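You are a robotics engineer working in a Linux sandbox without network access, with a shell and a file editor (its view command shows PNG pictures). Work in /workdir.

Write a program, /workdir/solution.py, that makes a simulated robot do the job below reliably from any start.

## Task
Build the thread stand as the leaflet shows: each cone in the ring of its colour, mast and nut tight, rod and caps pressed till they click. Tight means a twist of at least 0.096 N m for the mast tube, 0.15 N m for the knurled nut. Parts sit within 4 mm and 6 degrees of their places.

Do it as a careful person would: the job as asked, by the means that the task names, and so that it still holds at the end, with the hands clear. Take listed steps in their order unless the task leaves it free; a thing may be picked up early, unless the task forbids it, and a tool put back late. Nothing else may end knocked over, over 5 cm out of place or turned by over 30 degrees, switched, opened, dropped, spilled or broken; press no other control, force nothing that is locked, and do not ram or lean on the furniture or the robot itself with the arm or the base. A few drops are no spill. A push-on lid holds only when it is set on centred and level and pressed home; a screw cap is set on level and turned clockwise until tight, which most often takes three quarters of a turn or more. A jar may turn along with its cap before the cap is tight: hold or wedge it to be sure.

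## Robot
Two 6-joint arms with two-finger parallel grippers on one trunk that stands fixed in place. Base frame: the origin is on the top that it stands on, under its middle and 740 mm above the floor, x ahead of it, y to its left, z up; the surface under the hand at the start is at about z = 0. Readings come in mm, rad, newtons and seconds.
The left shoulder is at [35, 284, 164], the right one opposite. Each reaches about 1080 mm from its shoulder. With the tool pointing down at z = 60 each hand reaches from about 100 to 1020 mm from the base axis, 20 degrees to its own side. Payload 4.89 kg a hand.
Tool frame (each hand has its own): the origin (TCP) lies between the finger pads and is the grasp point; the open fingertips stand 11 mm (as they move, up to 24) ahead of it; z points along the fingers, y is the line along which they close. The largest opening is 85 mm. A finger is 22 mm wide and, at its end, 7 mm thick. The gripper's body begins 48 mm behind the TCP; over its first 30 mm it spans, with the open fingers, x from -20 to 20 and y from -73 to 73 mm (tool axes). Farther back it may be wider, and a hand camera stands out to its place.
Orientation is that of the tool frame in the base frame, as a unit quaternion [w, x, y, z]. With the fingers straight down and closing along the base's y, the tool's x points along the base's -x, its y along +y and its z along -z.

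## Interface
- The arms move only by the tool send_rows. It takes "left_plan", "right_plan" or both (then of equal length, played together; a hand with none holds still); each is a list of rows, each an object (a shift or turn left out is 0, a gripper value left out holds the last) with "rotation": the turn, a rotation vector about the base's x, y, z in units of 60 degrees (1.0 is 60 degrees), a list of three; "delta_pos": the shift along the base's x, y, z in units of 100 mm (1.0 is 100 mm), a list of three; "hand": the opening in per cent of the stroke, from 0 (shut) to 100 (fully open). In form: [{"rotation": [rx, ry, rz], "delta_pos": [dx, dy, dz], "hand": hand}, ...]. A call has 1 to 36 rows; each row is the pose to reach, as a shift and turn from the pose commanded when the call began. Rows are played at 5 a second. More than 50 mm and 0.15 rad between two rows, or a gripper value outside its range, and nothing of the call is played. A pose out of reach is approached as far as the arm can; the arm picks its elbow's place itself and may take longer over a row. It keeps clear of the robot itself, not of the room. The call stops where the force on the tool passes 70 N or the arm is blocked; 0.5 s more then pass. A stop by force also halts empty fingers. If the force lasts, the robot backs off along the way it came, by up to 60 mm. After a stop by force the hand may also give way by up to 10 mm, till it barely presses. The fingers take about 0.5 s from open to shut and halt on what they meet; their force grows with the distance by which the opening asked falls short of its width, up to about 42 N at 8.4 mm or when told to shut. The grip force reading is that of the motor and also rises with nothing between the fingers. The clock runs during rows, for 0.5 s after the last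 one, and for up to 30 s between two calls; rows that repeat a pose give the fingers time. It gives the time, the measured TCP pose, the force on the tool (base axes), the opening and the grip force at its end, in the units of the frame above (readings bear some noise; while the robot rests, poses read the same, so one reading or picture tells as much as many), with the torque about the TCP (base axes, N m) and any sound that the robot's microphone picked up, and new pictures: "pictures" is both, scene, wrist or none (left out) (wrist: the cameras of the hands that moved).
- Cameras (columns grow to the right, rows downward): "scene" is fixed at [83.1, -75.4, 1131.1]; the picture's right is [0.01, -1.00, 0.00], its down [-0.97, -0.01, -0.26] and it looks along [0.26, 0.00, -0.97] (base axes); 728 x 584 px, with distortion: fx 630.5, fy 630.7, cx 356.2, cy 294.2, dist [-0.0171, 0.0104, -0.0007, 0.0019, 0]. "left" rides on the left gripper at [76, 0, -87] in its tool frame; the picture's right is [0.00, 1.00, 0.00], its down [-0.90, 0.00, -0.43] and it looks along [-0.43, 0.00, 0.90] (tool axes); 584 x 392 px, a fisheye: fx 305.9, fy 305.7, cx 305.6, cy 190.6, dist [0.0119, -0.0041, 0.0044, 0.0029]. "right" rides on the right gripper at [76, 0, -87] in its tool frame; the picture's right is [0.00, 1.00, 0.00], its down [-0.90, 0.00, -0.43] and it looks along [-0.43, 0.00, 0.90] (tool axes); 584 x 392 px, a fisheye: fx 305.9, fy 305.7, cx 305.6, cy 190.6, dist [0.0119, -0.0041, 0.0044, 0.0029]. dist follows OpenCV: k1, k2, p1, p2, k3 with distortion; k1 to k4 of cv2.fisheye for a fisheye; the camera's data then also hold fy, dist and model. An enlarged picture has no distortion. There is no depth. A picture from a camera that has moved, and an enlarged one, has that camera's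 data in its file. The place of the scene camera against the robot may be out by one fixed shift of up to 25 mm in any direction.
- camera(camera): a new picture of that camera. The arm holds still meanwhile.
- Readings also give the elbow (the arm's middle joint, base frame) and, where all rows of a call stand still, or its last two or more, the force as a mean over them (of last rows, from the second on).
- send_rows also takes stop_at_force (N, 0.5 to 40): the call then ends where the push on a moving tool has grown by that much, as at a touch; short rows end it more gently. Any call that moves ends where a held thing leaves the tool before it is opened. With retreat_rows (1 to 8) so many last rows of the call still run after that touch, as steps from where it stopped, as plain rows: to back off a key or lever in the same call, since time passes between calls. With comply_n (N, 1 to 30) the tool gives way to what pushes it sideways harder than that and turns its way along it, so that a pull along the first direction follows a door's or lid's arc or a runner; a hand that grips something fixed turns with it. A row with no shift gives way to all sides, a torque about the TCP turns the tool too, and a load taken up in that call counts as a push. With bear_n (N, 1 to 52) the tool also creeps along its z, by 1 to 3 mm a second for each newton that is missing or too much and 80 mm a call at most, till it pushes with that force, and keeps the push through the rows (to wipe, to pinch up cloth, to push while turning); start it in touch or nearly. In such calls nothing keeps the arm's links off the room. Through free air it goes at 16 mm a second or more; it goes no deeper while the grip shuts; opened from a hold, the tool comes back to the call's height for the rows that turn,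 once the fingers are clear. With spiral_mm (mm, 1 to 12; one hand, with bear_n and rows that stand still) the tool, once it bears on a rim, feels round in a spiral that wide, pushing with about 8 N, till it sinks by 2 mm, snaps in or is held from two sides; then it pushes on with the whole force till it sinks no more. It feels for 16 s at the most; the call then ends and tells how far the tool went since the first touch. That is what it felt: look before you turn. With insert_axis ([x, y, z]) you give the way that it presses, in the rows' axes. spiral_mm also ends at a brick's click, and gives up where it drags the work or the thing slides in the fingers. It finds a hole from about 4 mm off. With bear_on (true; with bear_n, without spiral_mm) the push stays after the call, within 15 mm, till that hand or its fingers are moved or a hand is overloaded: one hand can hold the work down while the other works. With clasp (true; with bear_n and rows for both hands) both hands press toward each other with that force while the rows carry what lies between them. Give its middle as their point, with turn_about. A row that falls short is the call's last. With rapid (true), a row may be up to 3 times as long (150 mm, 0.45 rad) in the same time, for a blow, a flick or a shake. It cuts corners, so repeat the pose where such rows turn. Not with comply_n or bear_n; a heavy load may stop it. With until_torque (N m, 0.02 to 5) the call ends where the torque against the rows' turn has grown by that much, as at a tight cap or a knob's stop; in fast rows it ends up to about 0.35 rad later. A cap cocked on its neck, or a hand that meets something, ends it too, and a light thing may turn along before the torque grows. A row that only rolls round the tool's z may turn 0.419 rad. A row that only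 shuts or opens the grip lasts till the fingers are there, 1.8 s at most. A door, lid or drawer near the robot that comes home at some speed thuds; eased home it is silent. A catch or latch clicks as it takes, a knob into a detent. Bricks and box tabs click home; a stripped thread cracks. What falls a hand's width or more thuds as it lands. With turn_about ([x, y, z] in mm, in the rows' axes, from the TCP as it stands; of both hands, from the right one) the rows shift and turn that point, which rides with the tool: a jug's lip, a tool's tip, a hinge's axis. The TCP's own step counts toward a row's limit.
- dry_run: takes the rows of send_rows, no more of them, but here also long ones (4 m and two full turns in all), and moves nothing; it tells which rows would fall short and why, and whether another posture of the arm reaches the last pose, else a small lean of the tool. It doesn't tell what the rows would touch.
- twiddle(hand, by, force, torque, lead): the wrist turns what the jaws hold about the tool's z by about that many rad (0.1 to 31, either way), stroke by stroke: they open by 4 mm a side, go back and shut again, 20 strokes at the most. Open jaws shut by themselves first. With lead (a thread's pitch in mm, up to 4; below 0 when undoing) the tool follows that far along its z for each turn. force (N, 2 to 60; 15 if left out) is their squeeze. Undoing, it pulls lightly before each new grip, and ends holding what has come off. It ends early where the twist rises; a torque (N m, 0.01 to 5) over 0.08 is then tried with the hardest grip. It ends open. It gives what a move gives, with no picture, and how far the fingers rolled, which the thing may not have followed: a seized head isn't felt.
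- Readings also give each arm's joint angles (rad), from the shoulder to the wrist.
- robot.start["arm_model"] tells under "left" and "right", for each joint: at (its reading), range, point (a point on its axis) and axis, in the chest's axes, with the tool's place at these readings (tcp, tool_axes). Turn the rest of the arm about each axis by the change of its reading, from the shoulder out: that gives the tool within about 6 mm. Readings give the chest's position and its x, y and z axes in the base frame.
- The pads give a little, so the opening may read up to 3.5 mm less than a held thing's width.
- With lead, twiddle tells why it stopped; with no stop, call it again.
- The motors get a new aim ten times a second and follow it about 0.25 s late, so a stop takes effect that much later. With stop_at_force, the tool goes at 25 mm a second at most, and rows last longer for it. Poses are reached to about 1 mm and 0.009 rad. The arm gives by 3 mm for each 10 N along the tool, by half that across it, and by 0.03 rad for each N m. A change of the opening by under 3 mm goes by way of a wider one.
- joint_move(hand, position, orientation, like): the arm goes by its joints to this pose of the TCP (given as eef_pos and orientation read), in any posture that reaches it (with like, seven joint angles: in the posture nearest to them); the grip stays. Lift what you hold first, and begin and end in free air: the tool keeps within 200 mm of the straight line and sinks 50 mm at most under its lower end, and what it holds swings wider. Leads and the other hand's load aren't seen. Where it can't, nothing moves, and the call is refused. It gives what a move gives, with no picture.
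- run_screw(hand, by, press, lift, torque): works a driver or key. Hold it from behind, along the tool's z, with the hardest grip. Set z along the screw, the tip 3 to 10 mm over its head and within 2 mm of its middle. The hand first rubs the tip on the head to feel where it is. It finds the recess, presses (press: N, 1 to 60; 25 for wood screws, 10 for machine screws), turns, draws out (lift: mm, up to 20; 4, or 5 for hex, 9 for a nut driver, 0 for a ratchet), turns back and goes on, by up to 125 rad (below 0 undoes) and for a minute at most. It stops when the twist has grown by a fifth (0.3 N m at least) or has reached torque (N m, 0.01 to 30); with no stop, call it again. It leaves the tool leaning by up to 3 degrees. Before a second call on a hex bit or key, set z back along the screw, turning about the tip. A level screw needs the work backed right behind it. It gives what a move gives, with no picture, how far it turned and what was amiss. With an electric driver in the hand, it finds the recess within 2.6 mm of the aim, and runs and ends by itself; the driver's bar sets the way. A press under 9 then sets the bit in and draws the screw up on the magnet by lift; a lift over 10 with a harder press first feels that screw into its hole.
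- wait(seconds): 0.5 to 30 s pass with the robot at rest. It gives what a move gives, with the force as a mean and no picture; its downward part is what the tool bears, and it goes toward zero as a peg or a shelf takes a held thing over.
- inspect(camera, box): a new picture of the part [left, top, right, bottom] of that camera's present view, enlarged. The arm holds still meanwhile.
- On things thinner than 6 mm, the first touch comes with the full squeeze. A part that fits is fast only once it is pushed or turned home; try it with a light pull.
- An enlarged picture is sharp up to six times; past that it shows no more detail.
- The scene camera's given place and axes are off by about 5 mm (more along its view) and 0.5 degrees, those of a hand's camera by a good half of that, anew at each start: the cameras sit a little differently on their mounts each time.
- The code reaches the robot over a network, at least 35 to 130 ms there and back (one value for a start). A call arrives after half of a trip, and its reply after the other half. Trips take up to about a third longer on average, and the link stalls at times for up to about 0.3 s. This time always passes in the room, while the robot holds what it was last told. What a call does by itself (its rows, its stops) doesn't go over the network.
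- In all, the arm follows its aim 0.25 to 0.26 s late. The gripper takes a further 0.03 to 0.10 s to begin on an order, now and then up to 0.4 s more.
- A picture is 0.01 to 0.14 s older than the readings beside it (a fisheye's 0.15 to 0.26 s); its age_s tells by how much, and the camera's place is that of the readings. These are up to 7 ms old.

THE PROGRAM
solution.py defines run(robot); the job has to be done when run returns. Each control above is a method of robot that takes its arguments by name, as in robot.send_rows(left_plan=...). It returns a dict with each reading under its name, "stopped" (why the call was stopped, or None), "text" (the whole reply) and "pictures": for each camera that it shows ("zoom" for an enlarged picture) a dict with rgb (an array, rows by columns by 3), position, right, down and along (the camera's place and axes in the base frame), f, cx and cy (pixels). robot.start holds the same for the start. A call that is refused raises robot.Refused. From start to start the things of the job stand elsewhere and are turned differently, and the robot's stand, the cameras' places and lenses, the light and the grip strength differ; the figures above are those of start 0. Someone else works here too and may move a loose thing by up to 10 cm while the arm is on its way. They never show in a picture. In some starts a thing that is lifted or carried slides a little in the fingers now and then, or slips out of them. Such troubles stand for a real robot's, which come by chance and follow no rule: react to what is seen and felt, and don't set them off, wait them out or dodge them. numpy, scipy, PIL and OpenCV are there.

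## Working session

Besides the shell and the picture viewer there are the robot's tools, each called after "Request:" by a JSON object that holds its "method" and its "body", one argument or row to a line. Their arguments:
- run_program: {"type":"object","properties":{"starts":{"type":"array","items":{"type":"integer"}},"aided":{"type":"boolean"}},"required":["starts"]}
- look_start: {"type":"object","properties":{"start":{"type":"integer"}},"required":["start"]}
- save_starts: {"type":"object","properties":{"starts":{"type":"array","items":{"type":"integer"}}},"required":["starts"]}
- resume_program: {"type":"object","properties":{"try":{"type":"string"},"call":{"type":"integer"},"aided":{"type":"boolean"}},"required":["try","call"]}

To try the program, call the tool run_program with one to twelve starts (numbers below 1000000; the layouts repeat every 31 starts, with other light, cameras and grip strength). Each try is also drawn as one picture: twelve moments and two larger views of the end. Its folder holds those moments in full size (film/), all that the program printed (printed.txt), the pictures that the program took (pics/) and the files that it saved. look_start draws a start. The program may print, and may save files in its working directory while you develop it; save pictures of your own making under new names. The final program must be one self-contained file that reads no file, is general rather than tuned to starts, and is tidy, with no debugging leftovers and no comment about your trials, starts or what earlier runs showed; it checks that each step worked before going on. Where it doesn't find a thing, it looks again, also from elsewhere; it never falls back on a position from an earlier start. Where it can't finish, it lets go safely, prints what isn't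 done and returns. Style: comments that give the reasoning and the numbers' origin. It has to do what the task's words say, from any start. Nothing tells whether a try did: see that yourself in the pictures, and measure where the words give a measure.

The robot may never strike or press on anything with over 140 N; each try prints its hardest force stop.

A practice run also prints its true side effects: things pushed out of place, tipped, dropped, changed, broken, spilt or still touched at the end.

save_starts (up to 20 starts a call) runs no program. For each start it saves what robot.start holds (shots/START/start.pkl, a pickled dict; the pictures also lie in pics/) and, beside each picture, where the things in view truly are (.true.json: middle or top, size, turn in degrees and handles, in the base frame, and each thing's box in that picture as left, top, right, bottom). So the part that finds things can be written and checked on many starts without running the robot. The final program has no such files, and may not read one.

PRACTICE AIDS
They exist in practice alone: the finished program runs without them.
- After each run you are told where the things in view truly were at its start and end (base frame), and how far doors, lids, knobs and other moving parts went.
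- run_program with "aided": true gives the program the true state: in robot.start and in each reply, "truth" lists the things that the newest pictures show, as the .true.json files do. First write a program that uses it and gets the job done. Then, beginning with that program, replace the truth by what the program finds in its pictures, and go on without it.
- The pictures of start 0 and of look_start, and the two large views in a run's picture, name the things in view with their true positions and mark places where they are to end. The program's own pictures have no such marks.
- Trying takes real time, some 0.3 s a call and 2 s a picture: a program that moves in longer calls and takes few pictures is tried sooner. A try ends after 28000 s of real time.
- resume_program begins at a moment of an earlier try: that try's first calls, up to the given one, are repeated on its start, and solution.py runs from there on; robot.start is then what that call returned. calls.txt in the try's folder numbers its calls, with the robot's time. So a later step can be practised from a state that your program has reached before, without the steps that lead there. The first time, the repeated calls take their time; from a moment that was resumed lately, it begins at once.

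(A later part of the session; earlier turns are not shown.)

```bash
cd /workdir/dev; cat p/p7a_scout.py p/p7b_handler.py
```

```text
# ---------------------------------------------------------- keeping track of things

class Scout(Cell):
    """Finds bench, base and loose parts, and finds them again when they have moved."""

    def __init__(self, robot):
        super().__init__(robot)
        self.lost_at = None  # where a part was last seen or felt that is now missing

    def look_round(self):
        """Find the bench and the cones; returns the pictures, each with the hand that took it.

        While nothing is known, each hand only rises, draws in and rolls; its arm does not swing.
        """
        views = []
        for rolls in ((-1.5, 1.5), (2.9, 0.0)):
            for hand in self.hands:
                heading, lift, elbow, _, _, roll = hand.joints
                reach = min(UPPER_ARM * np.sin(lift) + FOREARM * np.sin(lift + elbow), 320)
                lift = np.arcsin((reach - FOREARM * np.sin(1.2)) / UPPER_ARM)
                poses = arm_links(hand.side, np.array([[heading, lift, 1.2 - lift, 1.2, np.pi / 2, turn]
                                                       for turn in (roll, *rolls)]))[0]
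                for via, pose in zip(poses, poses[1:]):
                    hand.play(as_rows(joint_path(hand.side, [hand.aim, via, pose]), ROW_SHIFT))
                    views.append((hand, hand.picture()))
            self.bench = find_bench([view for _, view in views])
            if self.bench:
                for _, view in views:
                    self.take_in(view, CONES.values())
                return views
        raise Trouble('the trays are not to be seen')

    def survey(self, first_views):
        """Calibrate both cameras, place the bench again with that knowledge, and find all loose parts."""
        self.use(self.right)
        self.use(self.left)
        for hand, view in first_views:
            view.correct(hand.correction)
        self.bench.middle = (find_bench([view for _, view in first_views]) or self.bench).middle
        self.search(set(ORDER))

    def use(self, hand):
        """Get the other arm out of the way; before its first use, calibrate this hand's camera."""
        self.park(hand.other)
        if hand.calibrated:
            return
        # The mount is out by some mm and tenths of a degree. Views of the base from
        # four sides agree only under the true mount.
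        self.find_stand(hand)
        rings = carry(self.stand.pose, RINGS).reshape(-1, 3)
        views = [self.look_at(hand, rings, 35, distance, slant, hand.side * bearing) for distance, slant, bearing in
                 ((370, 0.55, 0.4), (300, 0.1, -0.4), (370, 0.55, -1.3), (370, 0.4, -2.4))]
        solids = [solid for part in self.parts for solid in part.solids]
        pose, borne_out = fit_base(views, self.stand.pose, solids, 14, calibrate=hand)
        if borne_out < 0.75:
            hand.correction = np.zeros(6)
            raise Trouble(f'the {hand.name} pictures of the base disagree')
        hand.calibrated, self.stand.pose, self.stand.colours = True, pose, ring_colours(views[1], pose)

    def screens(self, hand):
        """What may hide the base from a hand's camera."""
        return self.obstacles() + (Part(hand.held, hand.pose @ hand.hold).solids if hand.held else [])

    def find_stand(self, hand):
        """Look for the base round where it was, or between the trays: from above, then from the sides."""
        around = self.stand.pose if self.stand else frame(self.bench.middle - [40, 0, 0])
        for slant, bearing, reach in ((0.0, None, 130), (0.35, -1.5 * hand.side, 200), (0.35, 0.0, 260)):
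            view = self.look_at(hand, around[:3, 3] + 110 * circle(16) + UP * 20, reach, 500, slant, bearing)
            seeds = around @ frame(axes=about(2, np.arange(-np.pi / 4, np.pi / 4, 0.04)))
            for pose in sweep(BASE, view, seeds, reach)[:5]:
                known, self.bench.stand = self.stand, self.stand or Stand(pose)
                self.stand.pose = pose
                if self.measure_stand(hand, view):
                    self.match_colours(view)
                    return
                self.stand.pose, self.bench.stand = around, known
        raise Trouble('the base is not to be seen')

    def match_colours(self, view):
        """The base's outline repeats every quarter turn; the colours tell which spindle is which."""
        if self.stand.colours:
            seen = np.array(ring_colours(view, self.stand.pose))
            quarters = max(range(4), key=lambda k: (np.roll(seen, -k) == self.stand.colours).sum())
            self.stand.pose = self.stand.pose @ frame(axes=about(2, quarters * np.pi / 2))

    def measure_stand(self, hand, view):
        """Correct the base's pose by a picture; False if it is not within some mm of where it was."""
        pose, borne_out = fit_base([view], self.stand.pose, self.screens(hand), 6)
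        if borne_out > 0.7:
            self.stand.pose = pose
        return borne_out > 0.7

    def still_loose(self, kind):
        return ORDER.count(kind) - [entry[0] for entry in self.stand.on_pins].count(kind)

    def missing(self, kind):
        return sum(part.kind is kind and part.merit > 0.65 for part in self.parts) < self.still_loose(kind)

    def take_in(self, view, kinds=None, fallen=()):
        """Bring the list of loose parts up to date with a picture; returns those that it shows."""
        kinds = kinds or [kind for kind in dict.fromkeys(ORDER) if self.still_loose(kind)]
        uprights = self.stand.uprights() if self.stand else []
        fixed = self.bench.furniture() + uprights
        shown = [part for kind in kinds for part in find_kind(kind, view, self.bench, fixed, kind in fallen)
                 if all(solid.distance(part.middle) > 3 for solid in uprights)]
        shown = distinct(shown)

        def outdated(part):
            in_sight = support(part.kind, view, part.pose, self.obstacles(without=part))[1]
            return part.kind in kinds and in_sight > 0.85 and view.scale(part.middle) > 1

        self.parts = distinct(shown + [part for part in self.parts if not outdated(part)])
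        return shown

    def search(self, kinds, fallen=()):
        """Picture the table piece by piece until no part of these kinds is missing.

        A piece that stays hidden gets three tries, the second with the far hand.
        """
        cells = level_grid(self.bench.middle[:2], (400, 720), 40, 10).reshape(-1, 3)
        covered = self.bench.furniture() + pedestal(1) + pedestal(-1)
        cells = cells[self.bench.holds(cells, 15) & (gap(cells[:, None], np.zeros(1), covered) > 10)]
        near = norm(cells[:, None] - cells) < 185
        centre, spread = (self.bench.middle, 700) if self.lost_at is None else (self.lost_at, 120)
        likely, tries = np.exp(-norm((cells - centre)[:, :2]) / spread), np.zeros(len(cells))
        hand = max(self.hands, key=lambda hand: norm(hand.aim[:3, 3] - self.park_pose(hand)[:3, 3]))
        self.lost_at = None
        while any(map(self.missing, kinds)) and (tries < 3).any():
            sides = np.where(cells[:, 1] > self.bench.middle[1] / 2, 1, -1) * np.where(tries == 1, -1, 1)
            weights = likely * (tries < 3) * 0.1 ** tries * np.where(sides == hand.side, 1, 0.25)
            patch = near[np.argmax(near @ weights)] & (tries < 3)
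            hand = self.left if (weights * sides)[patch].sum() > 0 else self.right
            tries[patch] += 1
            hand.other.berth = BERTHS[int(tries[patch].min() == 2)]
            try:
                self.use(hand)
                view = self.look_at(hand, cells[patch], 70, 520, 0.1 + 0.15 * (tries[patch].min() - 1))
            except Trouble:
                continue
            self.take_in(view, fallen=fallen)
            tries[view.sees(cells[:, None] + 22 * circle(4)).all(1) & ~hidden_by(self.obstacles(), view.eye, cells)] = 3

    def choose(self, kind):
        """The loose part of a kind to take next: the one nearest to the base."""
        if self.lost_at is not None or not any(part.kind is kind for part in self.parts):
            self.search([kind], fallen=[kind])
        parts = [part for part in self.parts if part.kind is kind]
        if not parts:
            raise Trouble(f'no {kind.name} is to be seen')
        costs = [norm(part.middle - self.stand.pose[:3, 3]) / 30 - 30 * part.merit for part in parts]
        return parts[np.argmin(costs + self.variety(len(parts)))]

    def look_again(self, hand, part):
        """A close look at a part and its neighbours: the part as it lies now, and the picture."""
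        slant = 0.4 * part.pose[2, 2] if part.kind in (MAST, ROD) else 0.0  # seen end on, they are mere dots
        view = self.look_at(hand, part.points, max(100 - part.kind.sprawl, 50), 250 + part.kind.height / 2, slant)
        self.parts.remove(part)
        found = [other for other in self.take_in(view, fallen=[part.kind]) if other.kind is part.kind]
        if not found:
            self.lost_at = part.middle
            raise Trouble(f'the {part.kind.name} is no longer where it was')
        part = min(found, key=lambda other: norm(other.middle - part.middle))
        return self.replace(part), view

    def replace(self, part):
        """Enter a part in the list in place of whatever was thought to lie there."""
        self.parts = [other for other in self.parts if len(distinct([part, other])) == 2] + [part]
        return part

    def pin_down(self, part, views):
        """A part's height and tilt from two pictures taken from different sides."""
        starts = [part.pose]
        if part.pose[2, 2] > 0.85:
            upright = turned_about(part.pose, part.middle, swing(part.pose[:3, 2], UP))
            starts = [upright, part.pose, *turned_about(upright, part.middle, rotation(0.3 * circle(6)))]
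        found = best_fit(part.kind, views, starts, (3, 3, 3, 0.05, 0.05, 0.1), self.obstacles(without=part))
        if found.merit < 0.55:
            raise Trouble(f'the {part.kind.name} has moved between two pictures')
        return self.replace(found)

    def measure_hold(self, hand):
        """Find the held part's pose in the fingers; it may have slid, or pivoted between them."""
        kind = hand.held
        for margin, slides, pivots in ((10, [0], (0, -0.03, 0.03)),
                                       (40, (0, -5, 5, -10, 10), (0, -0.1, 0.1, -0.25, 0.25, -0.6, 0.6))):
            view = hand.picture(with_margin(carry(hand.pose @ hand.hold, kind.sparse), margin))
            tool, pinch = hand.pose_in(view), UP * (fingertip(hand.opening) - 6)
            moves = np.array(list(itertools.product(slides, slides, pivots)))
            starts = [tool @ shifted(turned_about(hand.hold, pinch, about(1, pivot)), (x, 0, z))
                      for x, z, pivot in moves[np.argsort(norm(moves * [1, 1, 40]))]]
            found = best_fit(kind, [view], starts, (1.5, 1.5, 1.5, 0.04, 0.04, 0.1))
            if found.merit > 0.8:
                break
        if found.merit < 0.6:
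            raise Trouble(f'the {kind.name} is not to be made out in the fingers')
        hand.hold = np.linalg.inv(tool) @ found.pose


# ------------------------------------------------------ picking up and setting down

# The part's width between the fingers, and how low on the part they reach. The
# first grip leaves the part free to go on its pin; a second one, round the
# foot, serves to turn a part that has fallen on its head.
Grip = namedtuple('Grip', 'width lowest')
GRIPS = {MAST: [Grip(18.3, 125)], PAD: [Grip(55.3, 1.8)], HOLDER: [Grip(39, 15), Grip(41, -6)],
         **{cone: [Grip(46.5, 60)] for cone in CONES.values()}, CAP: [Grip(17.5, 5), Grip(35.5, -9)],
         ROD: [Grip(5.7, 99)], GUIDE: [Grip(26, 3)], NUT: [Grip(26.2, 2.5)]}
LET_GO = 12.0  # how far the fingers open to let go

Grasp = namedtuple('Grasp', 'cost hand pose approach width opening direct')
Seating = namedtuple('Seating', 'cost place hover')
Resting = namedtuple('Resting', 'cost pose')


def tool_on(grip, yaws, lean=0.0, depth=11.0):
    """Tool poses in the part's frame, leaning off its axis (camera upward if positive).

    The axis crosses the fingers, 11 mm to either side, at `depth` behind their tips.
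    """
    axes = about(2, yaws) @ about(1, lean) @ FINGERS_DOWN
    height = grip.lowest + depth * abs(np.cos(lean)) + 11 * abs(np.sin(lean))
    return frame(UP * height - axes[..., 2] * (fingertip(grip.width) - depth), axes)


def release_height(kind, tools):
    """The spindle's tip must not reach the palm, so pads and holders slide down the last bit by themselves."""
    return np.maximum(tools[..., 2, 3], SPINDLE_TOP - PALM + 5 if kind in (PAD, HOLDER) else -np.inf)


class Handler(Scout):
    """Plans grasps from which a part can be put in place, and carries them out."""

    def least_room(self, hand, stages, opening, solids):
        """For each of several ways, given as poses stage by stage, the room at its narrowest stage."""
        least = np.full(len(stages[0]), np.inf)
        for poses in stages:
            open_ = least > 0
            if open_.any():
                least[open_] = np.minimum(least[open_], self.room(hand, poses[open_], opening, solids))
        return least

    def strain(self, hand, poses):
        """Cost of poses with the arm stretched, swung towards the other, far rolled, or near a barred posture."""
        joints = joints_for(hand.side, poses)[0]
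        return (np.maximum([0.9 - joints[:, 2], joints[:, 0] - 0.9, np.abs(joints[:, 5]) - 1.2], 0).T @ [40, 40, 8]
                + sum(100 * (np.abs(joints - barred) < 5 * [0.2] + [0.8]).all(1) for barred in hand.barred))

    def plan_seating(self, hand, kind, hold, width, places, solids):
        """The best place and turn of the hand for putting a part, held so, on its pin; or None."""
        count = 4 if kind is GUIDE else 24
        spun = frame(axes=about(2, np.arange(count) * 2 * np.pi / count)) @ np.linalg.inv(hold)
        home = np.concatenate([self.stand.at(place, SEATS[kind].home) @ spun for place in places])
        above = shifted(home, UP * (self.stand.top() + 20 - SEATS[kind].home))
        home[:, 2, 3] = release_height(kind, home)
        # Hovering 45 mm aside, the camera sees the pin past the part.
        hover = shifted(above, -45 * unit((home[:, :3, 0] + home[:, :3, 2]) * [1, 1, 0]))
        room = self.least_room(hand, [home, (2 * home + above) / 3, above, hover], width + LET_GO, solids)
        cost = 0.5 * self.effort(hand, hover) + self.strain(hand, home) + 2 * np.maximum(12 - room, 0)
        cost = np.where(room > 1.5, cost, np.inf)
        best = np.argmin(cost)
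        return Seating(cost[best], places[best // count], hover[best]) if room[best] > 1.5 else None

    def free_spots(self, part):
        """Level places with room all round, near a part and easy to reach."""
        cells = level_grid(self.bench.middle[:2], (300, 510), 30, 0).reshape(-1, 3)
        cells[:, 2] = self.bench.level(cells)
        solids = self.obstacles(without=part) + [self.stand.plate()]
        room = gap(cells[:, None] + 8 * UP, np.array([part.kind.sprawl]), solids, 80.0)
        from_arms = norm(np.abs(cells[:, :2]) - SHOULDER[:2])
        cost = norm(cells - part.middle) / 12 + np.abs(from_arms - 400) / 6 - room
        usable = self.bench.holds(cells, part.kind.sprawl + 30) & (room > 20) & (from_arms > 280)
        return cells[[i for i in np.argsort(cost) if usable[i] and self.bench.even(cells[i], part.kind.radius + 10)][:40:4]]

    def plan_resting(self, hand, kind, hold, width, spots, solids):
        """The best pose for setting a part, held so, down on one of the spots.

        It should stand, or lean so little that it rocks upright; failing that it is laid flat.
        """
        upright = np.linalg.inv(hold)
        lean = angle_between(upright[:3, 2], -UP)
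        tilts = np.unique(np.maximum(lean - np.array([1.15, 0.9, 0.6]), 0))
        tilts = [] if kind in (MAST, ROD) else [tilt for tilt in tilts if tilt < 0.45 or kind.height < 50]
        for tilt in tilts + [min(lean, np.pi / 2)] * int(lean > 0.7):
            tool = frame(axes=rotation(tilt * unit(np.cross(upright[:3, 2], -UP)))) @ upright
            points = carry(tool @ hold, kind.points)
            bottom = min(points[:, 2].min(), lowest(tool[None], width)[0] - 1)
            if points[:, 2].min() - bottom > 13 or not len(spots):
                continue
            spun = frame(axes=about(2, np.arange(16) * np.pi / 8)) @ shifted(tool, -np.r_[points.mean(0)[:2], bottom])
            poses = np.concatenate([shifted(spun, spot) for spot in spots])
            room = self.least_room(hand, [poses, shifted(poses, -60 * poses[:, :3, 2]), shifted(poses, 70 * UP),
                                          shifted(poses, 140 * UP)], width + LET_GO, solids)
            cost = (0.5 * self.effort(hand, poses) + self.strain(hand, poses) + 0.1 * np.arange(len(poses))
                    + np.where(room > 5, np.maximum(25 - room, 0), np.inf))
            if cost.min() < np.inf:
                return Resting(60 * tilt, poses[np.argmin(cost)])
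        return None

    def plan_grasp(self, part, hands, places):
        """The best grasp of a loose part, or None. It is direct if it serves for one of the places."""
        kind, best = part.kind, None
        count = 4 if kind is GUIDE else 16 if kind is HOLDER else 24
        yaws = np.arange(count) * 2 * np.pi / count
        on_one_rib = 8 * (kind is HOLDER) * (np.arange(count) % 2 == 0)
        spots, surfaces = self.free_spots(part), self.bench.surfaces()
        solids = {hand: self.obstacles(without=part) + self.parked(hand.other) for hand in hands}
        leans = (np.arange(-3, 4) if kind is GUIDE else np.r_[-6, -3:10]) * np.pi / 12
        options = sorted((35 * abs(lean) + 20 * number + (11 - depth) + 2.5 * (9 - play), number, lean, depth, play)
                         for number in range(len(GRIPS[kind])) for lean in leans for play in (9, 4)
                         for depth in ((11, 5) if lean else (11,)) if number or lean < 1.6)
        sequels = {}
        for (fixed_cost, number, lean, depth, play), hand in itertools.product(options, hands):
            if best and fixed_cost > best.cost:
                break
            grip = GRIPS[kind][number]
            opening = grip.width + 2 * play + 2
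            poses = part.pose @ tool_on(grip, yaws, lean, depth)
            steep = poses[:, 2, 2] < -0.55
            if not steep.any():
                continue
            poses = poses[steep]
            # The approach begins above all loose parts; the part leaves straight upward.
            back = np.maximum((OVER_ALL + 12 - lowest(poses, opening)) / -poses[:, 2, 2], 60)[:, None] * -poses[:, :3, 2]
            stages = [poses] + [shifted(poses, shift) for shift in (0.15 * back, 0.35 * back, 0.6 * back, back, 45 * UP)]
            room = self.least_room(hand, stages, opening, solids[hand])
            ground = np.minimum(self.room(hand, poses, grip.width, surfaces),
                                self.room(hand, poses, min(opening + 5, WIDEST), surfaces))
            cost = (fixed_cost + on_one_rib[steep] + 0.4 * self.effort(hand, stages[4]) + self.strain(hand, poses)
                    + 2 * np.maximum(12 - room, 0) + 8 * np.maximum(0.5 - ground, 0) + 30 * np.abs(poses[:, 2, 1]))
            cost = np.where((room > 2.5) & (ground > -1.5), cost, np.inf)
            i = np.argmin(cost)
            if cost[i] == np.inf or (best and cost[i] > best.cost):
                continue
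            key = hand, number, lean
            if key not in sequels:
                hold = np.linalg.inv(poses[i]) @ part.pose
                # The nut is turned by the wrist, so it has to be held squarely.
                fit_for_pin = places and not number and lean > -0.6 and not (kind is NUT and lean)
                if fit_for_pin and self.plan_seating(hand, kind, hold, grip.width, places, solids[hand] + surfaces):
                    sequels[key] = 0.0, True
                else:
                    resting = self.plan_resting(hand, kind, hold, grip.width, spots, solids[hand])
                    sequels[key] = 50 * bool(places) + resting.cost if resting else np.inf, False
            extra, direct = sequels[key]
            if cost[i] + extra < (best.cost if best else np.inf):
                best = Grasp(cost[i] + extra, hand, poses[i], stages[4][i], grip.width, opening, direct)
        return best

    def any_grasp(self, part, places):
        """The best grasp by either hand; if need be with the arms closer together, or one at an unusual berth."""
        near, far = sorted(self.hands, key=lambda hand: -hand.side * part.middle[1])
        far.berth = BERTHS[0]
        for near.caution, near.berth in itertools.product(CAUTIONS, BERTHS):
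            far.caution = near.caution
            grasp = self.plan_grasp(part, [far] if near.berth != far.berth else self.hands, places)
            if grasp:
                return grasp
        near.berth, near.caution, far.caution = BERTHS[0], CAUTIONS[0], CAUTIONS[0]
        return None

    def close_on(self, hand, part, pose, width):
        """Go in gently from the approach pose and shut the fingers."""
        if hand.line(pose, step=5, stop_at_force=8):
            if norm(hand.pose[:3, 3] - pose[:3, 3]) > 3:
                raise Trouble(f'the fingers met something on their way to the {part.kind.name}')
            hand.shift(3 * UP)  # they touched the ground, and their tips advance as they shut
        hand.set_opening(0)
        if abs(hand.opening - width) > min(5.0, width / 2):
            shut_at = hand.opening
            hand.set_opening(min(max(width, shut_at) + LET_GO, WIDEST))
            raise Trouble(f'the fingers shut at {shut_at:.0f} mm, not on the {part.kind.name}')
        # The fingers centre the part and bring its axis into their middle plane.
        hold = np.linalg.inv(hand.pose) @ part.pose
        hand.hold = frame(hold[:3, 3] * [1, 0, 1], swing(hold[:3, 2], unit(hold[:3, 2] * [1, 0, 1])) @ hold[:3, :3])
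        hand.held, hand.width = part.kind, hand.opening

    def take(self, hand, part, places):
        """Look at a part twice, grip it and lift it; returns whether the grip serves for one of the places."""
        self.use(hand)
        part, view = self.look_again(hand, part)
        for second_look in (True, False):
            grasp = self.plan_grasp(part, [hand], places)
            if grasp is None:
                raise Trouble(f'the {hand.name} hand cannot get at the {part.kind.name}')
            self.travel(hand, grasp.approach, grasp.opening)
            if second_look:
                part = self.pin_down(part, [view, hand.picture(with_margin(part.points, 15))])
        self.close_on(hand, part, grasp.pose, grasp.width)
        self.parts.remove(part)
        if hand.shift(45 * UP, step=15):
            raise Trouble(f'the {part.kind.name} does not come up')
        return grasp.direct

    def let_go(self, hand):
        """Open the fingers and draw them back along their own length."""
        hand.held = None
        hand.set_opening(min(hand.width + LET_GO, WIDEST))
        hand.shift(-50 * hand.aim[:3, 2], step=25)

    def set_down(self, hand):
        kind = hand.held
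        with contextlib.suppress(Trouble):  # the last measure will do: the part is lowered to a light touch
            self.measure_hold(hand)
        if not hand.held:
            raise Trouble(f'the {kind.name} slipped out of the fingers')
        spots = self.free_spots(Part(kind, hand.pose @ hand.hold))
        resting = self.plan_resting(hand, kind, hand.hold, hand.width, spots, self.obstacles() + self.parked(hand.other))
        if resting is None:
            raise Trouble(f'there is no room to set the {kind.name} down')
        self.travel(hand, shifted(resting.pose, (OVER_ALL + 10) * UP))
        if hand.line(shifted(resting.pose, -UP), step=5, stop_at_force=5) and hand.pose[2, 3] > resting.pose[2, 3] + 5:
            raise Trouble(f'the {kind.name} met something on its way down')
        part = Part(kind, hand.pose @ hand.hold, 0.7)
        self.let_go(hand)
        self.parts.append(part)

    def set_aside(self, part):
        """Move a part to a free spot; False if no hand can get at it."""
        grasp = self.any_grasp(part, [])
        if grasp:
            self.take(grasp.hand, part, [])
            self.set_down(grasp.hand)
        return bool(grasp)

    def fetch(self, kind):
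        """Return a hand that holds a part of the kind ready for its pin, setting it down in between if need be."""
        places = self.stand.free_places(kind)
        for _ in range(5):
            part = self.choose(kind)
            grasp = self.any_grasp(part, places)
            if grasp is None:
                neighbours = sorted(self.parts, key=lambda other: other.distance(part.points))[1:4]
                if not any(self.set_aside(other) for other in neighbours if other.distance(part.points) < 90):
                    self.parts.remove(part)  # to be found afresh, in case it was seen wrongly
                    raise Trouble(f'no hand can get at the {kind.name}')
            elif self.take(grasp.hand, part, places):
                return grasp.hand
            else:
                self.set_down(grasp.hand)
        raise Trouble(f'the {kind.name} does not come to lie so that it can be fitted')
```

```bash
cd /workdir/dev; cat p/p8_builder.py p/p9_dev.py
```

```text
# ------------------------------------------------------------------- the assembly

# Pitch, the most turns it can take, and the twist to ask for. The task wants 0.096
# and 0.15 N m; the mast gets more than the nut, whose twist it has to bear.
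Thread = namedtuple('Thread', 'pitch turns twist')
THREADS = {MAST: Thread(1.25, 6, 0.22), NUT: Thread(1.0, 10, 0.19)}


class Builder(Handler):
    """Puts the parts on the stand, one after the other."""

    def __init__(self, robot):
        super().__init__(robot)
        self.under_way = None  # (hand, kind, place) of a part that may be on its pin but is not yet checked
        self.fast = False  # whether that part has clicked or come tight
        self.to_do = list(ORDER)

    def askew(self, axes):
        """The turn that brings the eyelets of a guide with these axes over the spindles."""
        return wrap(turn_of(self.stand.pose[:3, :3] @ axes.T)[2], GUIDE.period)

    def line_up(self, hand):
        """Measure part and pin from close by. Returns the place, and the tool pose that sets the foot on the pin."""
        kind = hand.held
        for _ in range(4):
            seating = self.plan_seating(hand, kind, hand.hold, hand.width, self.stand.free_places(kind),
                                        self.bench.surfaces() + self.obstacles() + self.parked(hand.other))
            if seating is None:
                raise Trouble(f'the {kind.name} cannot be fitted as it is held')
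            self.travel(hand, seating.hover)
            self.measure_hold(hand)
            top = self.stand.at(seating.place, SEATS[kind].pin)[:3, 3]
            view = hand.picture(with_margin(np.vstack([*carry(self.stand.pose, RINGS), top]), 12))
            if not self.measure_stand(hand, view):
                self.find_stand(hand)
                continue
            held = (hand.aim @ hand.hold)[:3, :3]
            turn = swing(held[:, 2], UP)
            if kind is GUIDE:
                turn = about(2, self.askew(turn @ held)) @ turn
            if norm(turn_of(turn)) < 0.1:
                top, tool = self.measure_pin(hand, seating.place), frame(axes=turn) @ hand.aim
                return seating.place, shifted(tool, top - (tool @ hand.hold)[:3, 3])
        raise Trouble(f'the {kind.name} and its pin do not come into line')

    def measure_pin(self, hand, place):
        """The top of the pin for the held part, from an enlarged picture of that end if it shows."""
        kind = hand.held
        top = self.stand.at(place, SEATS[kind].pin)
        if kind is MAST or kind in CONES.values():  # the stud is level with the rings; a cone's mouth is wide
            return top[:3, 3]
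        shape = {ROD: MAST, GUIDE: ROD, NUT: ROD}.get(kind, SPINDLE_TIP)
        prior = top if shape is SPINDLE_TIP else self.stand.at(place, SEATS[shape].home)
        view = hand.picture(with_margin(top[None, :3, 3] - 8 * UP, 22))
        screens = self.screens(hand)
        pose = fit(shape, [view], prior, (2.5, 1.5, 1, 0.6), prior, (1, 1, 0.4, 0.005, 0.005, 0.01), solids=screens)
        return (pose @ np.linalg.inv(prior) @ top if support(shape, view, pose, screens)[0] > 0.6 else top)[:3, 3]

    def touch(self, hand, tool):
        """Come down lightly from just above a pose; returns the shift from that pose at the touch."""
        seat = SEATS[hand.held]
        hand.line(shifted(tool, 6 * UP), step=20)
        hand.rest()
        hand.line(shifted(tool, -min(seat.pin - seat.touch + 4, 12) * UP), step=3, stop_at_force=4)
        return hand.pose[:3, 3] - tool[:3, 3]

    def peck(self, hand, tool, tries):
        """Feel for the pin with light touches; a sideways rub would push or tip the loose base.

        The hole catches within about 1.1 mm. Each miss makes the places round it less likely.
        """
        seat = SEATS[hand.held]
        offsets = level_grid((0, 0), (4, 4), 0.25, 0).reshape(-1, 3)
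        belief = (1 + (norm(offsets) / 1.5) ** 2) ** -2

        def catches(misses):
            return np.exp(-(norm(misses[..., :2]) / 1.1) ** 4)

        if hand.held in THREADS:  # these sink only a few mm, so a touch beside the hole first tells the exact height
            tool = shifted(tool, UP * np.clip(self.touch(hand, shifted(tool, 4.5 * tool[:3, 1]))[2], -3, 5))
            hand.shift(5 * UP)
        for _ in range(tries):
            offset = offsets[np.argmax(catches(offsets[:, None] - offsets) @ belief)]
            offset = offset + self.touch(hand, shifted(tool, offset))
            if -offset[2] > min(5, (seat.pin - seat.touch) / 2):
                return True
            belief *= 1 - 0.85 * catches(offsets - offset)
            hand.shift(5 * UP)
        return False

    def feed(self, hand):
        """Get the held part started on its pin."""
        kind = hand.held
        for tries in (4, 10, 16):
            place, tool = self.line_up(hand)
            above = shifted(tool, UP * (hand.aim[2, 3] - tool[2, 3]))
            hand.line(above, step=25)
            self.under_way, self.fast, hand.sounds = (hand, kind, place), False, []
            self.stand.on_pins.append((kind, place))
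            if self.peck(hand, tool, tries):
                return
            hand.line(above, step=25)
            self.forget()
        raise Trouble(f'the {kind.name} does not go on its pin')

    def forget(self):
        self.stand.on_pins.remove(self.under_way[1:])
        self.under_way = None

    def lower(self, hand):
        """Take the part down its pin until it meets its seat, or as far as the hand can go."""
        kind = hand.held
        goal = shifted(hand.aim, UP * (self.stand.pose[2, 3] + SEATS[kind].touch - (hand.aim @ hand.hold)[2, 3]))
        goal[2, 3] = release_height(kind, goal)
        for force in (5, 8, 12):
            touched = hand.line(goal if kind in (PAD, HOLDER) else shifted(goal, -6 * UP), step=4, stop_at_force=force)
            if hand.pose[2, 3] < goal[2, 3] + 3.5 or kind in THREADS:
                break
        else:
            raise Trouble(f'the {kind.name} sticks {hand.pose[2, 3] - goal[2, 3]:.0f} mm short of its seat')
        if kind in (PAD, HOLDER):
            touched = self.measure_stand(hand, hand.picture())
        if not touched:
            raise Trouble(f'the {kind.name} went down beside its pin')

    def press(self, hand):
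        """Push, at about 2 N for each mm, until the click or up to 30 N, and let go.

        The push is eased but never undone: the least pull would pop the part off again.
        """
        for push in (5, 4, 4, 4):
            hand.shift(-push * UP, step=2)
            if self.clicked(hand) or hand.force[2] > 24:
                break
        hand.shift(UP * max(hand.pose[2, 3] - 2 - hand.aim[2, 3], 0))
        self.let_go(hand)
        return self.clicked(hand)

    @staticmethod
    def clicked(hand):
        return [sound for sound in ['pop'] + hand.sounds if sound in ('snap', 'click', 'pop')][-1] != 'pop'

    def screw(self, hand):
        """Turn the held part until it is tight; False if it is not held squarely enough, or never comes tight."""
        kind, hold = hand.held, hand.hold
        if hold[2, 2] > -np.cos(0.06) or abs(carry(hold, UP * GRIPS[kind][0].lowest)[0, 0]) > 3.5:
            return False
        thread, hand.held = THREADS[kind], None
        for _ in range(thread.turns // 2):
            reply = hand.twiddle(by=4 * np.pi, force=25, torque=thread.twist, lead=thread.pitch)
            if 'torque asked' in (reply['stopped'] or ''):
                return True
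        return False

    def secure(self, hand):
        """Bring the held part, which is on its pin, home, and let go of it."""
        kind = hand.held
        self.lower(hand)
        if kind in (CAP, ROD):
            self.fast = self.press(hand)
        else:
            self.fast = kind not in THREADS or self.screw(hand)
            self.let_go(hand)

    def inspect_seat(self, hand, kind, place):
        """The part as it sits on its pin, from a picture; None if it is not there."""
        for _ in range(2):
            view = self.look_at(hand, self.stand.part(kind, place).points, 15, 240, 0.4, also=carry(self.stand.pose, RINGS))
            if self.measure_stand(hand, view):
                break
            self.find_stand(hand)
        seat = SEATS[kind]
        spins = sorted(np.arange(-5, 6) * 0.14, key=abs) if kind is GUIDE else [0.0]
        starts = [self.stand.at(place, height) @ frame(axes=about(2, spin))
                  for height in np.arange(seat.home, seat.pin, 6)[:12] for spin in spins]
        found = best_fit(kind, [view], starts, (0.5, 0.5, 3, 0.02, 0.02, 0.1), self.obstacles(), good=0.75)
        return found if found.merit > 0.5 else None

    def grip_on_pin(self, hand, part):
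        grip = GRIPS[part.kind][0]
        count = 4 if part.kind is GUIDE else 16
        upright = turned_about(part.pose, carry(part.pose, UP * grip.lowest)[0], swing(part.pose[:3, 2], UP))
        poses = upright @ tool_on(grip, np.arange(count) * 2 * np.pi / count)
        room = self.least_room(hand, [poses, shifted(poses, 60 * UP)], grip.width + 16, self.obstacles())
        pose = poses[np.argmin(self.effort(hand, poses) + self.strain(hand, poses) + 5 * np.maximum(8 - room, 0))]
        self.travel(hand, shifted(pose, 60 * UP), grip.width + 16)
        self.close_on(hand, part, pose, grip.width)

    def add(self, kind):
        """One attempt at a step, from wherever the last one left off."""
        if self.under_way is None:
            hand = next((hand for hand in self.hands if hand.held), None)
            if hand and (hand.held is not kind or (self.setbacks % 2 == 0 and kind not in (MAST, ROD))):
                self.set_down(hand)
            if not (hand and hand.held):
                self.make_room(kind)
                hand = self.fetch(kind)
            self.feed(hand)
            self.secure(hand)
        hand, _, place = self.under_way
        for again in (True, False):
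            part = self.inspect_seat(hand, kind, place)
            if part is None:
                self.lost_at = self.stand.at(place, 0)[:3, 3]
                self.forget()
                raise Trouble(f'the {kind.name} is not on its pin')
            # A pad or holder that hangs on its spindle is taken home by the cone.
            too_high = part.pose[2, 3] - self.stand.at(place, SEATS[kind].home)[2, 3]
            if kind in (PAD, HOLDER) or (too_high < 3 and (self.fast or kind is GUIDE or kind in CONES.values())):
                return
            if again:
                self.grip_on_pin(hand, part)
                self.secure(hand)
        raise Trouble(f'the {kind.name} is not home')

    def in_the_way(self, part):
        """Whether a loose part lies over the rings, or stands where an arm's heel has to pass."""
        on_base = (np.abs(carry(np.linalg.inv(self.stand.pose), part.points)[:, :2]) < 80).all(1).any()
        return on_base or any(self.heel_gaps(hand, np.arange(-1.1, 1.2, 0.05), part.solids).min() < 0 for hand in self.hands)

    def make_room(self, kind):
        """Set aside what is in the way; after some setbacks, try without."""
        for _ in range(4 * (self.setbacks < 4)):
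            if not any(self.set_aside(part) for part in list(self.parts) if part.kind is not kind and self.in_the_way(part)):
                break

    def recover(self):
        """After a setback, bring the hands up into free air."""
        for hand in self.hands:
            if hand.slipped_at is not None:
                self.lost_at, hand.slipped_at = hand.slipped_at, None
                hand.set_opening(min(hand.width + LET_GO, WIDEST))
            if self.under_way and hand.held:
                rise = self.stand.top() + 20 - hand.foot[2]
                if hand.shift(rise * UP, step=5, stop_at_force=7):  # it is fast on its pin
                    self.let_go(hand)
                else:
                    self.forget()
            rise = OVER_ALL + 10 - lowest(hand.aim[None], hand.opening, hand.load)[0]
            if rise > 0:
                hand.shift(rise * (UP if hand.held else hand.aim[:3, 2] / min(hand.aim[2, 2], -0.6)), step=20)

    def persist(self, step, *arguments):
        for self.setbacks in range(9):
            try:
                if self.setbacks:
                    self.recover()
                return step(*arguments)
            except Trouble as trouble:
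                print(f'setback: {trouble}')
        raise Trouble('nine attempts failed')

    def next_kind(self):
        """The leaflet's order. It leaves the cones free: those in the way go first, lying ones last."""
        cones = [part for part in self.parts if part.kind in CONES.values() and part.kind in self.to_do]
        if self.to_do[0] in CONES.values() and cones:
            return max(cones, key=lambda part: round(part.pose[2, 2]) + self.in_the_way(part)).kind
        return self.to_do[0]

    def check_guide(self, hand):
        """The nut may have dragged the guide round as it came tight."""
        guide = self.inspect_seat(hand, GUIDE, Stand.CENTRE)
        if guide is None or abs(self.askew(guide.pose[:3, :3])) > 0.09:
            raise Trouble("the guide's eyelets are not over the spindles")

    def build(self):
        self.persist(self.survey, self.persist(self.look_round))
        while self.to_do:
            kind = self.next_kind()
            self.persist(self.add, kind)
            (hand, _, _), self.under_way = self.under_way, None
            self.to_do.remove(kind)
            print(f'{kind.name} is in place')
        self.check_guide(hand)

    def withdraw(self):
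        """Put down what is still held and fold the arms away."""
        for hand in self.hands:
            for step in (lambda: self.recover() or hand.held and self.set_down(hand), lambda: self.park(hand)):
                try:
                    self.persist(step)
                except Trouble as trouble:
                    print(f'The {hand.name} hand could not withdraw: {trouble}.')


def run(robot):
    builder = Builder(robot)
    try:
        builder.build()
        print('The thread stand is built.')
    except Trouble as trouble:
        print(f'Stopped: {trouble}. Not in place:', ', '.join(kind.name for kind in builder.to_do) or 'guide')
    if builder.stand:
        builder.withdraw()


# ======================= development hooks (not part of the final program) =======================
import sys as _sys, pickle as _pickle, time as _time, traceback as _tb
_run = run
_MAX_SETBACKS, _MAX_WALL = 12, 3600
_G = {'n': 0, 't': 0.0, 'truth': None, 'b': None}


def _log(*a):
    print(f"[{_G['n']} {_G['t']:.0f}s]", *a)


def _r(x, d=1):
    return np.round(np.asarray(x, float), d).tolist()


class _Rec:
    def __init__(self, robot):
        self._robot, self.start, self.Refused = robot, robot.start, robot.Refused
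        self._f = open('calls.pkl', 'wb')

    def __getattr__(self, name):
        def call(**k):
            _G['n'] += 1
            reply = getattr(self._robot, name)(**k)
            _G['t'] = reply.get('time', _G['t']) or _G['t']
            if name in ('camera', 'inspect'):
                _G['truth'] = reply.get('truth')
            if reply.get('heard'):
                _log('HEARD', reply['heard'], 'Fz', reply['left_ft_force'][2], reply['right_ft_force'][2])
            if reply.get('stopped') and 'stop_at_force' not in k:
                _log('STOPPED', name, reply['stopped'][:150])
            if name == 'twiddle':
                h = k['hand']
                _log('twiddle', {q: reply.get(q) for q in ('fingers rolled', 'strokes')}, 'z', reply[h + '_eef_pos'][2], 'M', reply[h + '_moment'])
            _pickle.dump((_G['n'], name, k, {q: v for q, v in reply.items() if q not in ('pictures', 'truth')}), self._f)
            self._f.flush()
            return reply
        return call


def _wrap(owner, name, after):
    inner = owner[name] if isinstance(owner, dict) else getattr(owner, name)

    def outer(*a, **k):
        pre = _G['b'] and {h.name: h.hold for h in _G['b'].hands}, _G['b'] and _G['b'].stand and _G['b'].stand.pose
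        t0 = _time.process_time()
        result = inner(*a, **k)
        _G['pre'] = pre
        try:
            text = after(result, *a, **k)
        except Exception:
            text = 'LOGERR ' + _tb.format_exc()[-200:]
        if text is not None:
            cpu = _time.process_time() - t0
            _log(name, text, f'(cpu {cpu:.0f})' if cpu > 4 else '')
        return result
    if isinstance(owner, dict):
        owner[name] = outer
    else:
        setattr(owner, name, outer)


def _tilt(pose):
    return round(float(np.degrees(np.arccos(np.clip(pose[2, 2], -1, 1)))))


def _p(part):
    return part and f'{part.kind.name}{_r(part.middle, 0)} t{_tilt(part.pose)} m{part.merit:.2f}'.replace('.0,', ',').replace('.0]', ']')


def _snap(view, hand, points=None):
    b = _G['b']
    _pickle.dump(dict(n=_G['n'], hand=hand.name, by=[f.name for f in _tb.extract_stack() if f.name not in ('outer', '_snap')][-3:],
                      view={k: v for k, v in view.__dict__.items() if k != 'rgb'}, readings=dict(hand.readings, pictures=None),
                      hands={h.name: dict(aim=h.aim, correction=h.correction, calibrated=h.calibrated, held=h.held and h.held.name, hold=h.hold, width=h.width, mount=h.mount, berth=h.berth, caution=h.caution, barred=h.barred) for h in b.hands},
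                      bench=b.bench and dict(middle=b.bench.middle), stand=b.stand and (b.stand.pose, b.stand.colours, [(k.name, p) for k, p in b.stand.on_pins]),
                      parts=[(p.kind.name, p.pose, p.merit) for p in b.parts], truth=_G['truth'], to_do=[k.name for k in b.to_do]), _G['f'])
    _G['f'].flush()


def run(robot):
    _sys.stdout = open('out.txt', 'w', buffering=1)
    _G['f'] = open('snaps.pkl', 'wb')
    _pickle.dump(robot.start, open('start.pkl', 'wb'))
    g = globals()
    _wrap(Builder, '__init__', lambda r, b, *a: _G.update(b=b))
    _wrap(Hand, 'picture', _snap)
    _wrap(g, 'fit_base', lambda r, v, p, *a, **k: f'{len(v)}v s{r[1]:.2f} d{_r(r[0][:3, 3] - p[:3, 3])}' + (f' at {_r(r[0][:3, 3])} corr {_r(k["calibrate"].correction * [1, 1, 1, 57, 57, 57])}' if k.get('calibrate') else ''))
    _wrap(g, 'find_bench', lambda r, *a: str(r and _r(r.middle)))
    _wrap(g, 'best_fit', lambda r, *a, **k: _G.update(merit=r.merit))
    _wrap(Scout, 'take_in', lambda r, *a, **k: '; '.join(map(_p, r)))
    _wrap(Scout, 'search', lambda r, b, *a, **k: 'missing ' + str([q.name for q in dict.fromkeys(ORDER) if b.missing(q)]))
    _wrap(Scout, 'pin_down', lambda r, b, p, *a: f'{_p(r)} d{_r(r.middle - p.middle)}')
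    _wrap(Scout, 'measure_hold', lambda r, b, h: f"m{_G['merit']:.2f} foot{_r(h.hold[:3, 3])} d{_r(h.hold[:3, 3] - _G['pre'][0][h.name][:3, 3])} axis{_r(57.3 * h.hold[:2, 2])}")
    _wrap(Handler, 'plan_grasp', lambda r, b, p, *a: str(r and f'{p.kind.name} {r.hand.name} c{r.cost:.0f} lean{180 - _tilt(r.pose)} open{r.opening:.0f} direct={r.direct}'))
    _wrap(Handler, 'close_on', lambda r, b, h, p, pose, *a: f'{p.kind.name} w{h.width:.1f} off{_r(h.pose[:3, 3] - pose[:3, 3])} F{_r(h.force)}')
    _wrap(Handler, 'set_down', lambda r, b, h: _p(b.parts[-1]))
    _wrap(Builder, 'measure_pin', lambda r, b, h, place: f'place {place} d{_r(r - b.stand.at(place, SEATS[h.held].pin)[:3, 3])}')
    _wrap(Hand, 'line', lambda r, h, goal, **k: f"F{k['stop_at_force']} {'touch' if r else 'free'} short{_r(h.pose[:3, 3] - goal[:3, 3])} F{_r(h.force)}" + (f' foot z{h.foot[2]:.1f} w{h.opening:.1f}' if h.held else '') if 'stop_at_force' in k else None)
    _wrap(Builder, 'peck', lambda r, b, h, tool, *a: f'{h.held.name} {r} foot-top{_r(h.pose[:3, 3] - tool[:3, 3])}')
    _wrap(Builder, 'press', lambda r, b, h: str(r))
    _wrap(Hand, 'may_play', lambda r, *a: None if r else 'REFUSED')
    _wrap(Builder, 'screw', lambda r, *a: str(r))
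    _wrap(Builder, 'inspect_seat', lambda r, b, h, kind, place: f"{_p(r)} m{_G['merit']:.2f}" + (f' d{_r(r.pose[:3, 3] - b.stand.at(place, SEATS[kind].home)[:3, 3])} yaw{57.3 * turn_of(r.pose[:3, :3] @ b.stand.pose[:3, :3].T)[2]:.1f}' if r else ''))
    t0 = _time.time()
    _recover = Builder.recover

    def recover(b):
        _G['sb'] = _G.get('sb', 0) + 1
        if _G['sb'] > _MAX_SETBACKS or _time.time() - t0 > _MAX_WALL:
            raise RuntimeError('dev limit')
        _recover(b)
    Builder.recover = recover
    try:
        _run(_Rec(robot))
    except Exception:
        _log('CRASH', _tb.format_exc())
    _log(f'END wall {_time.time() - t0:.0f} cpu {_time.process_time():.0f}')
```

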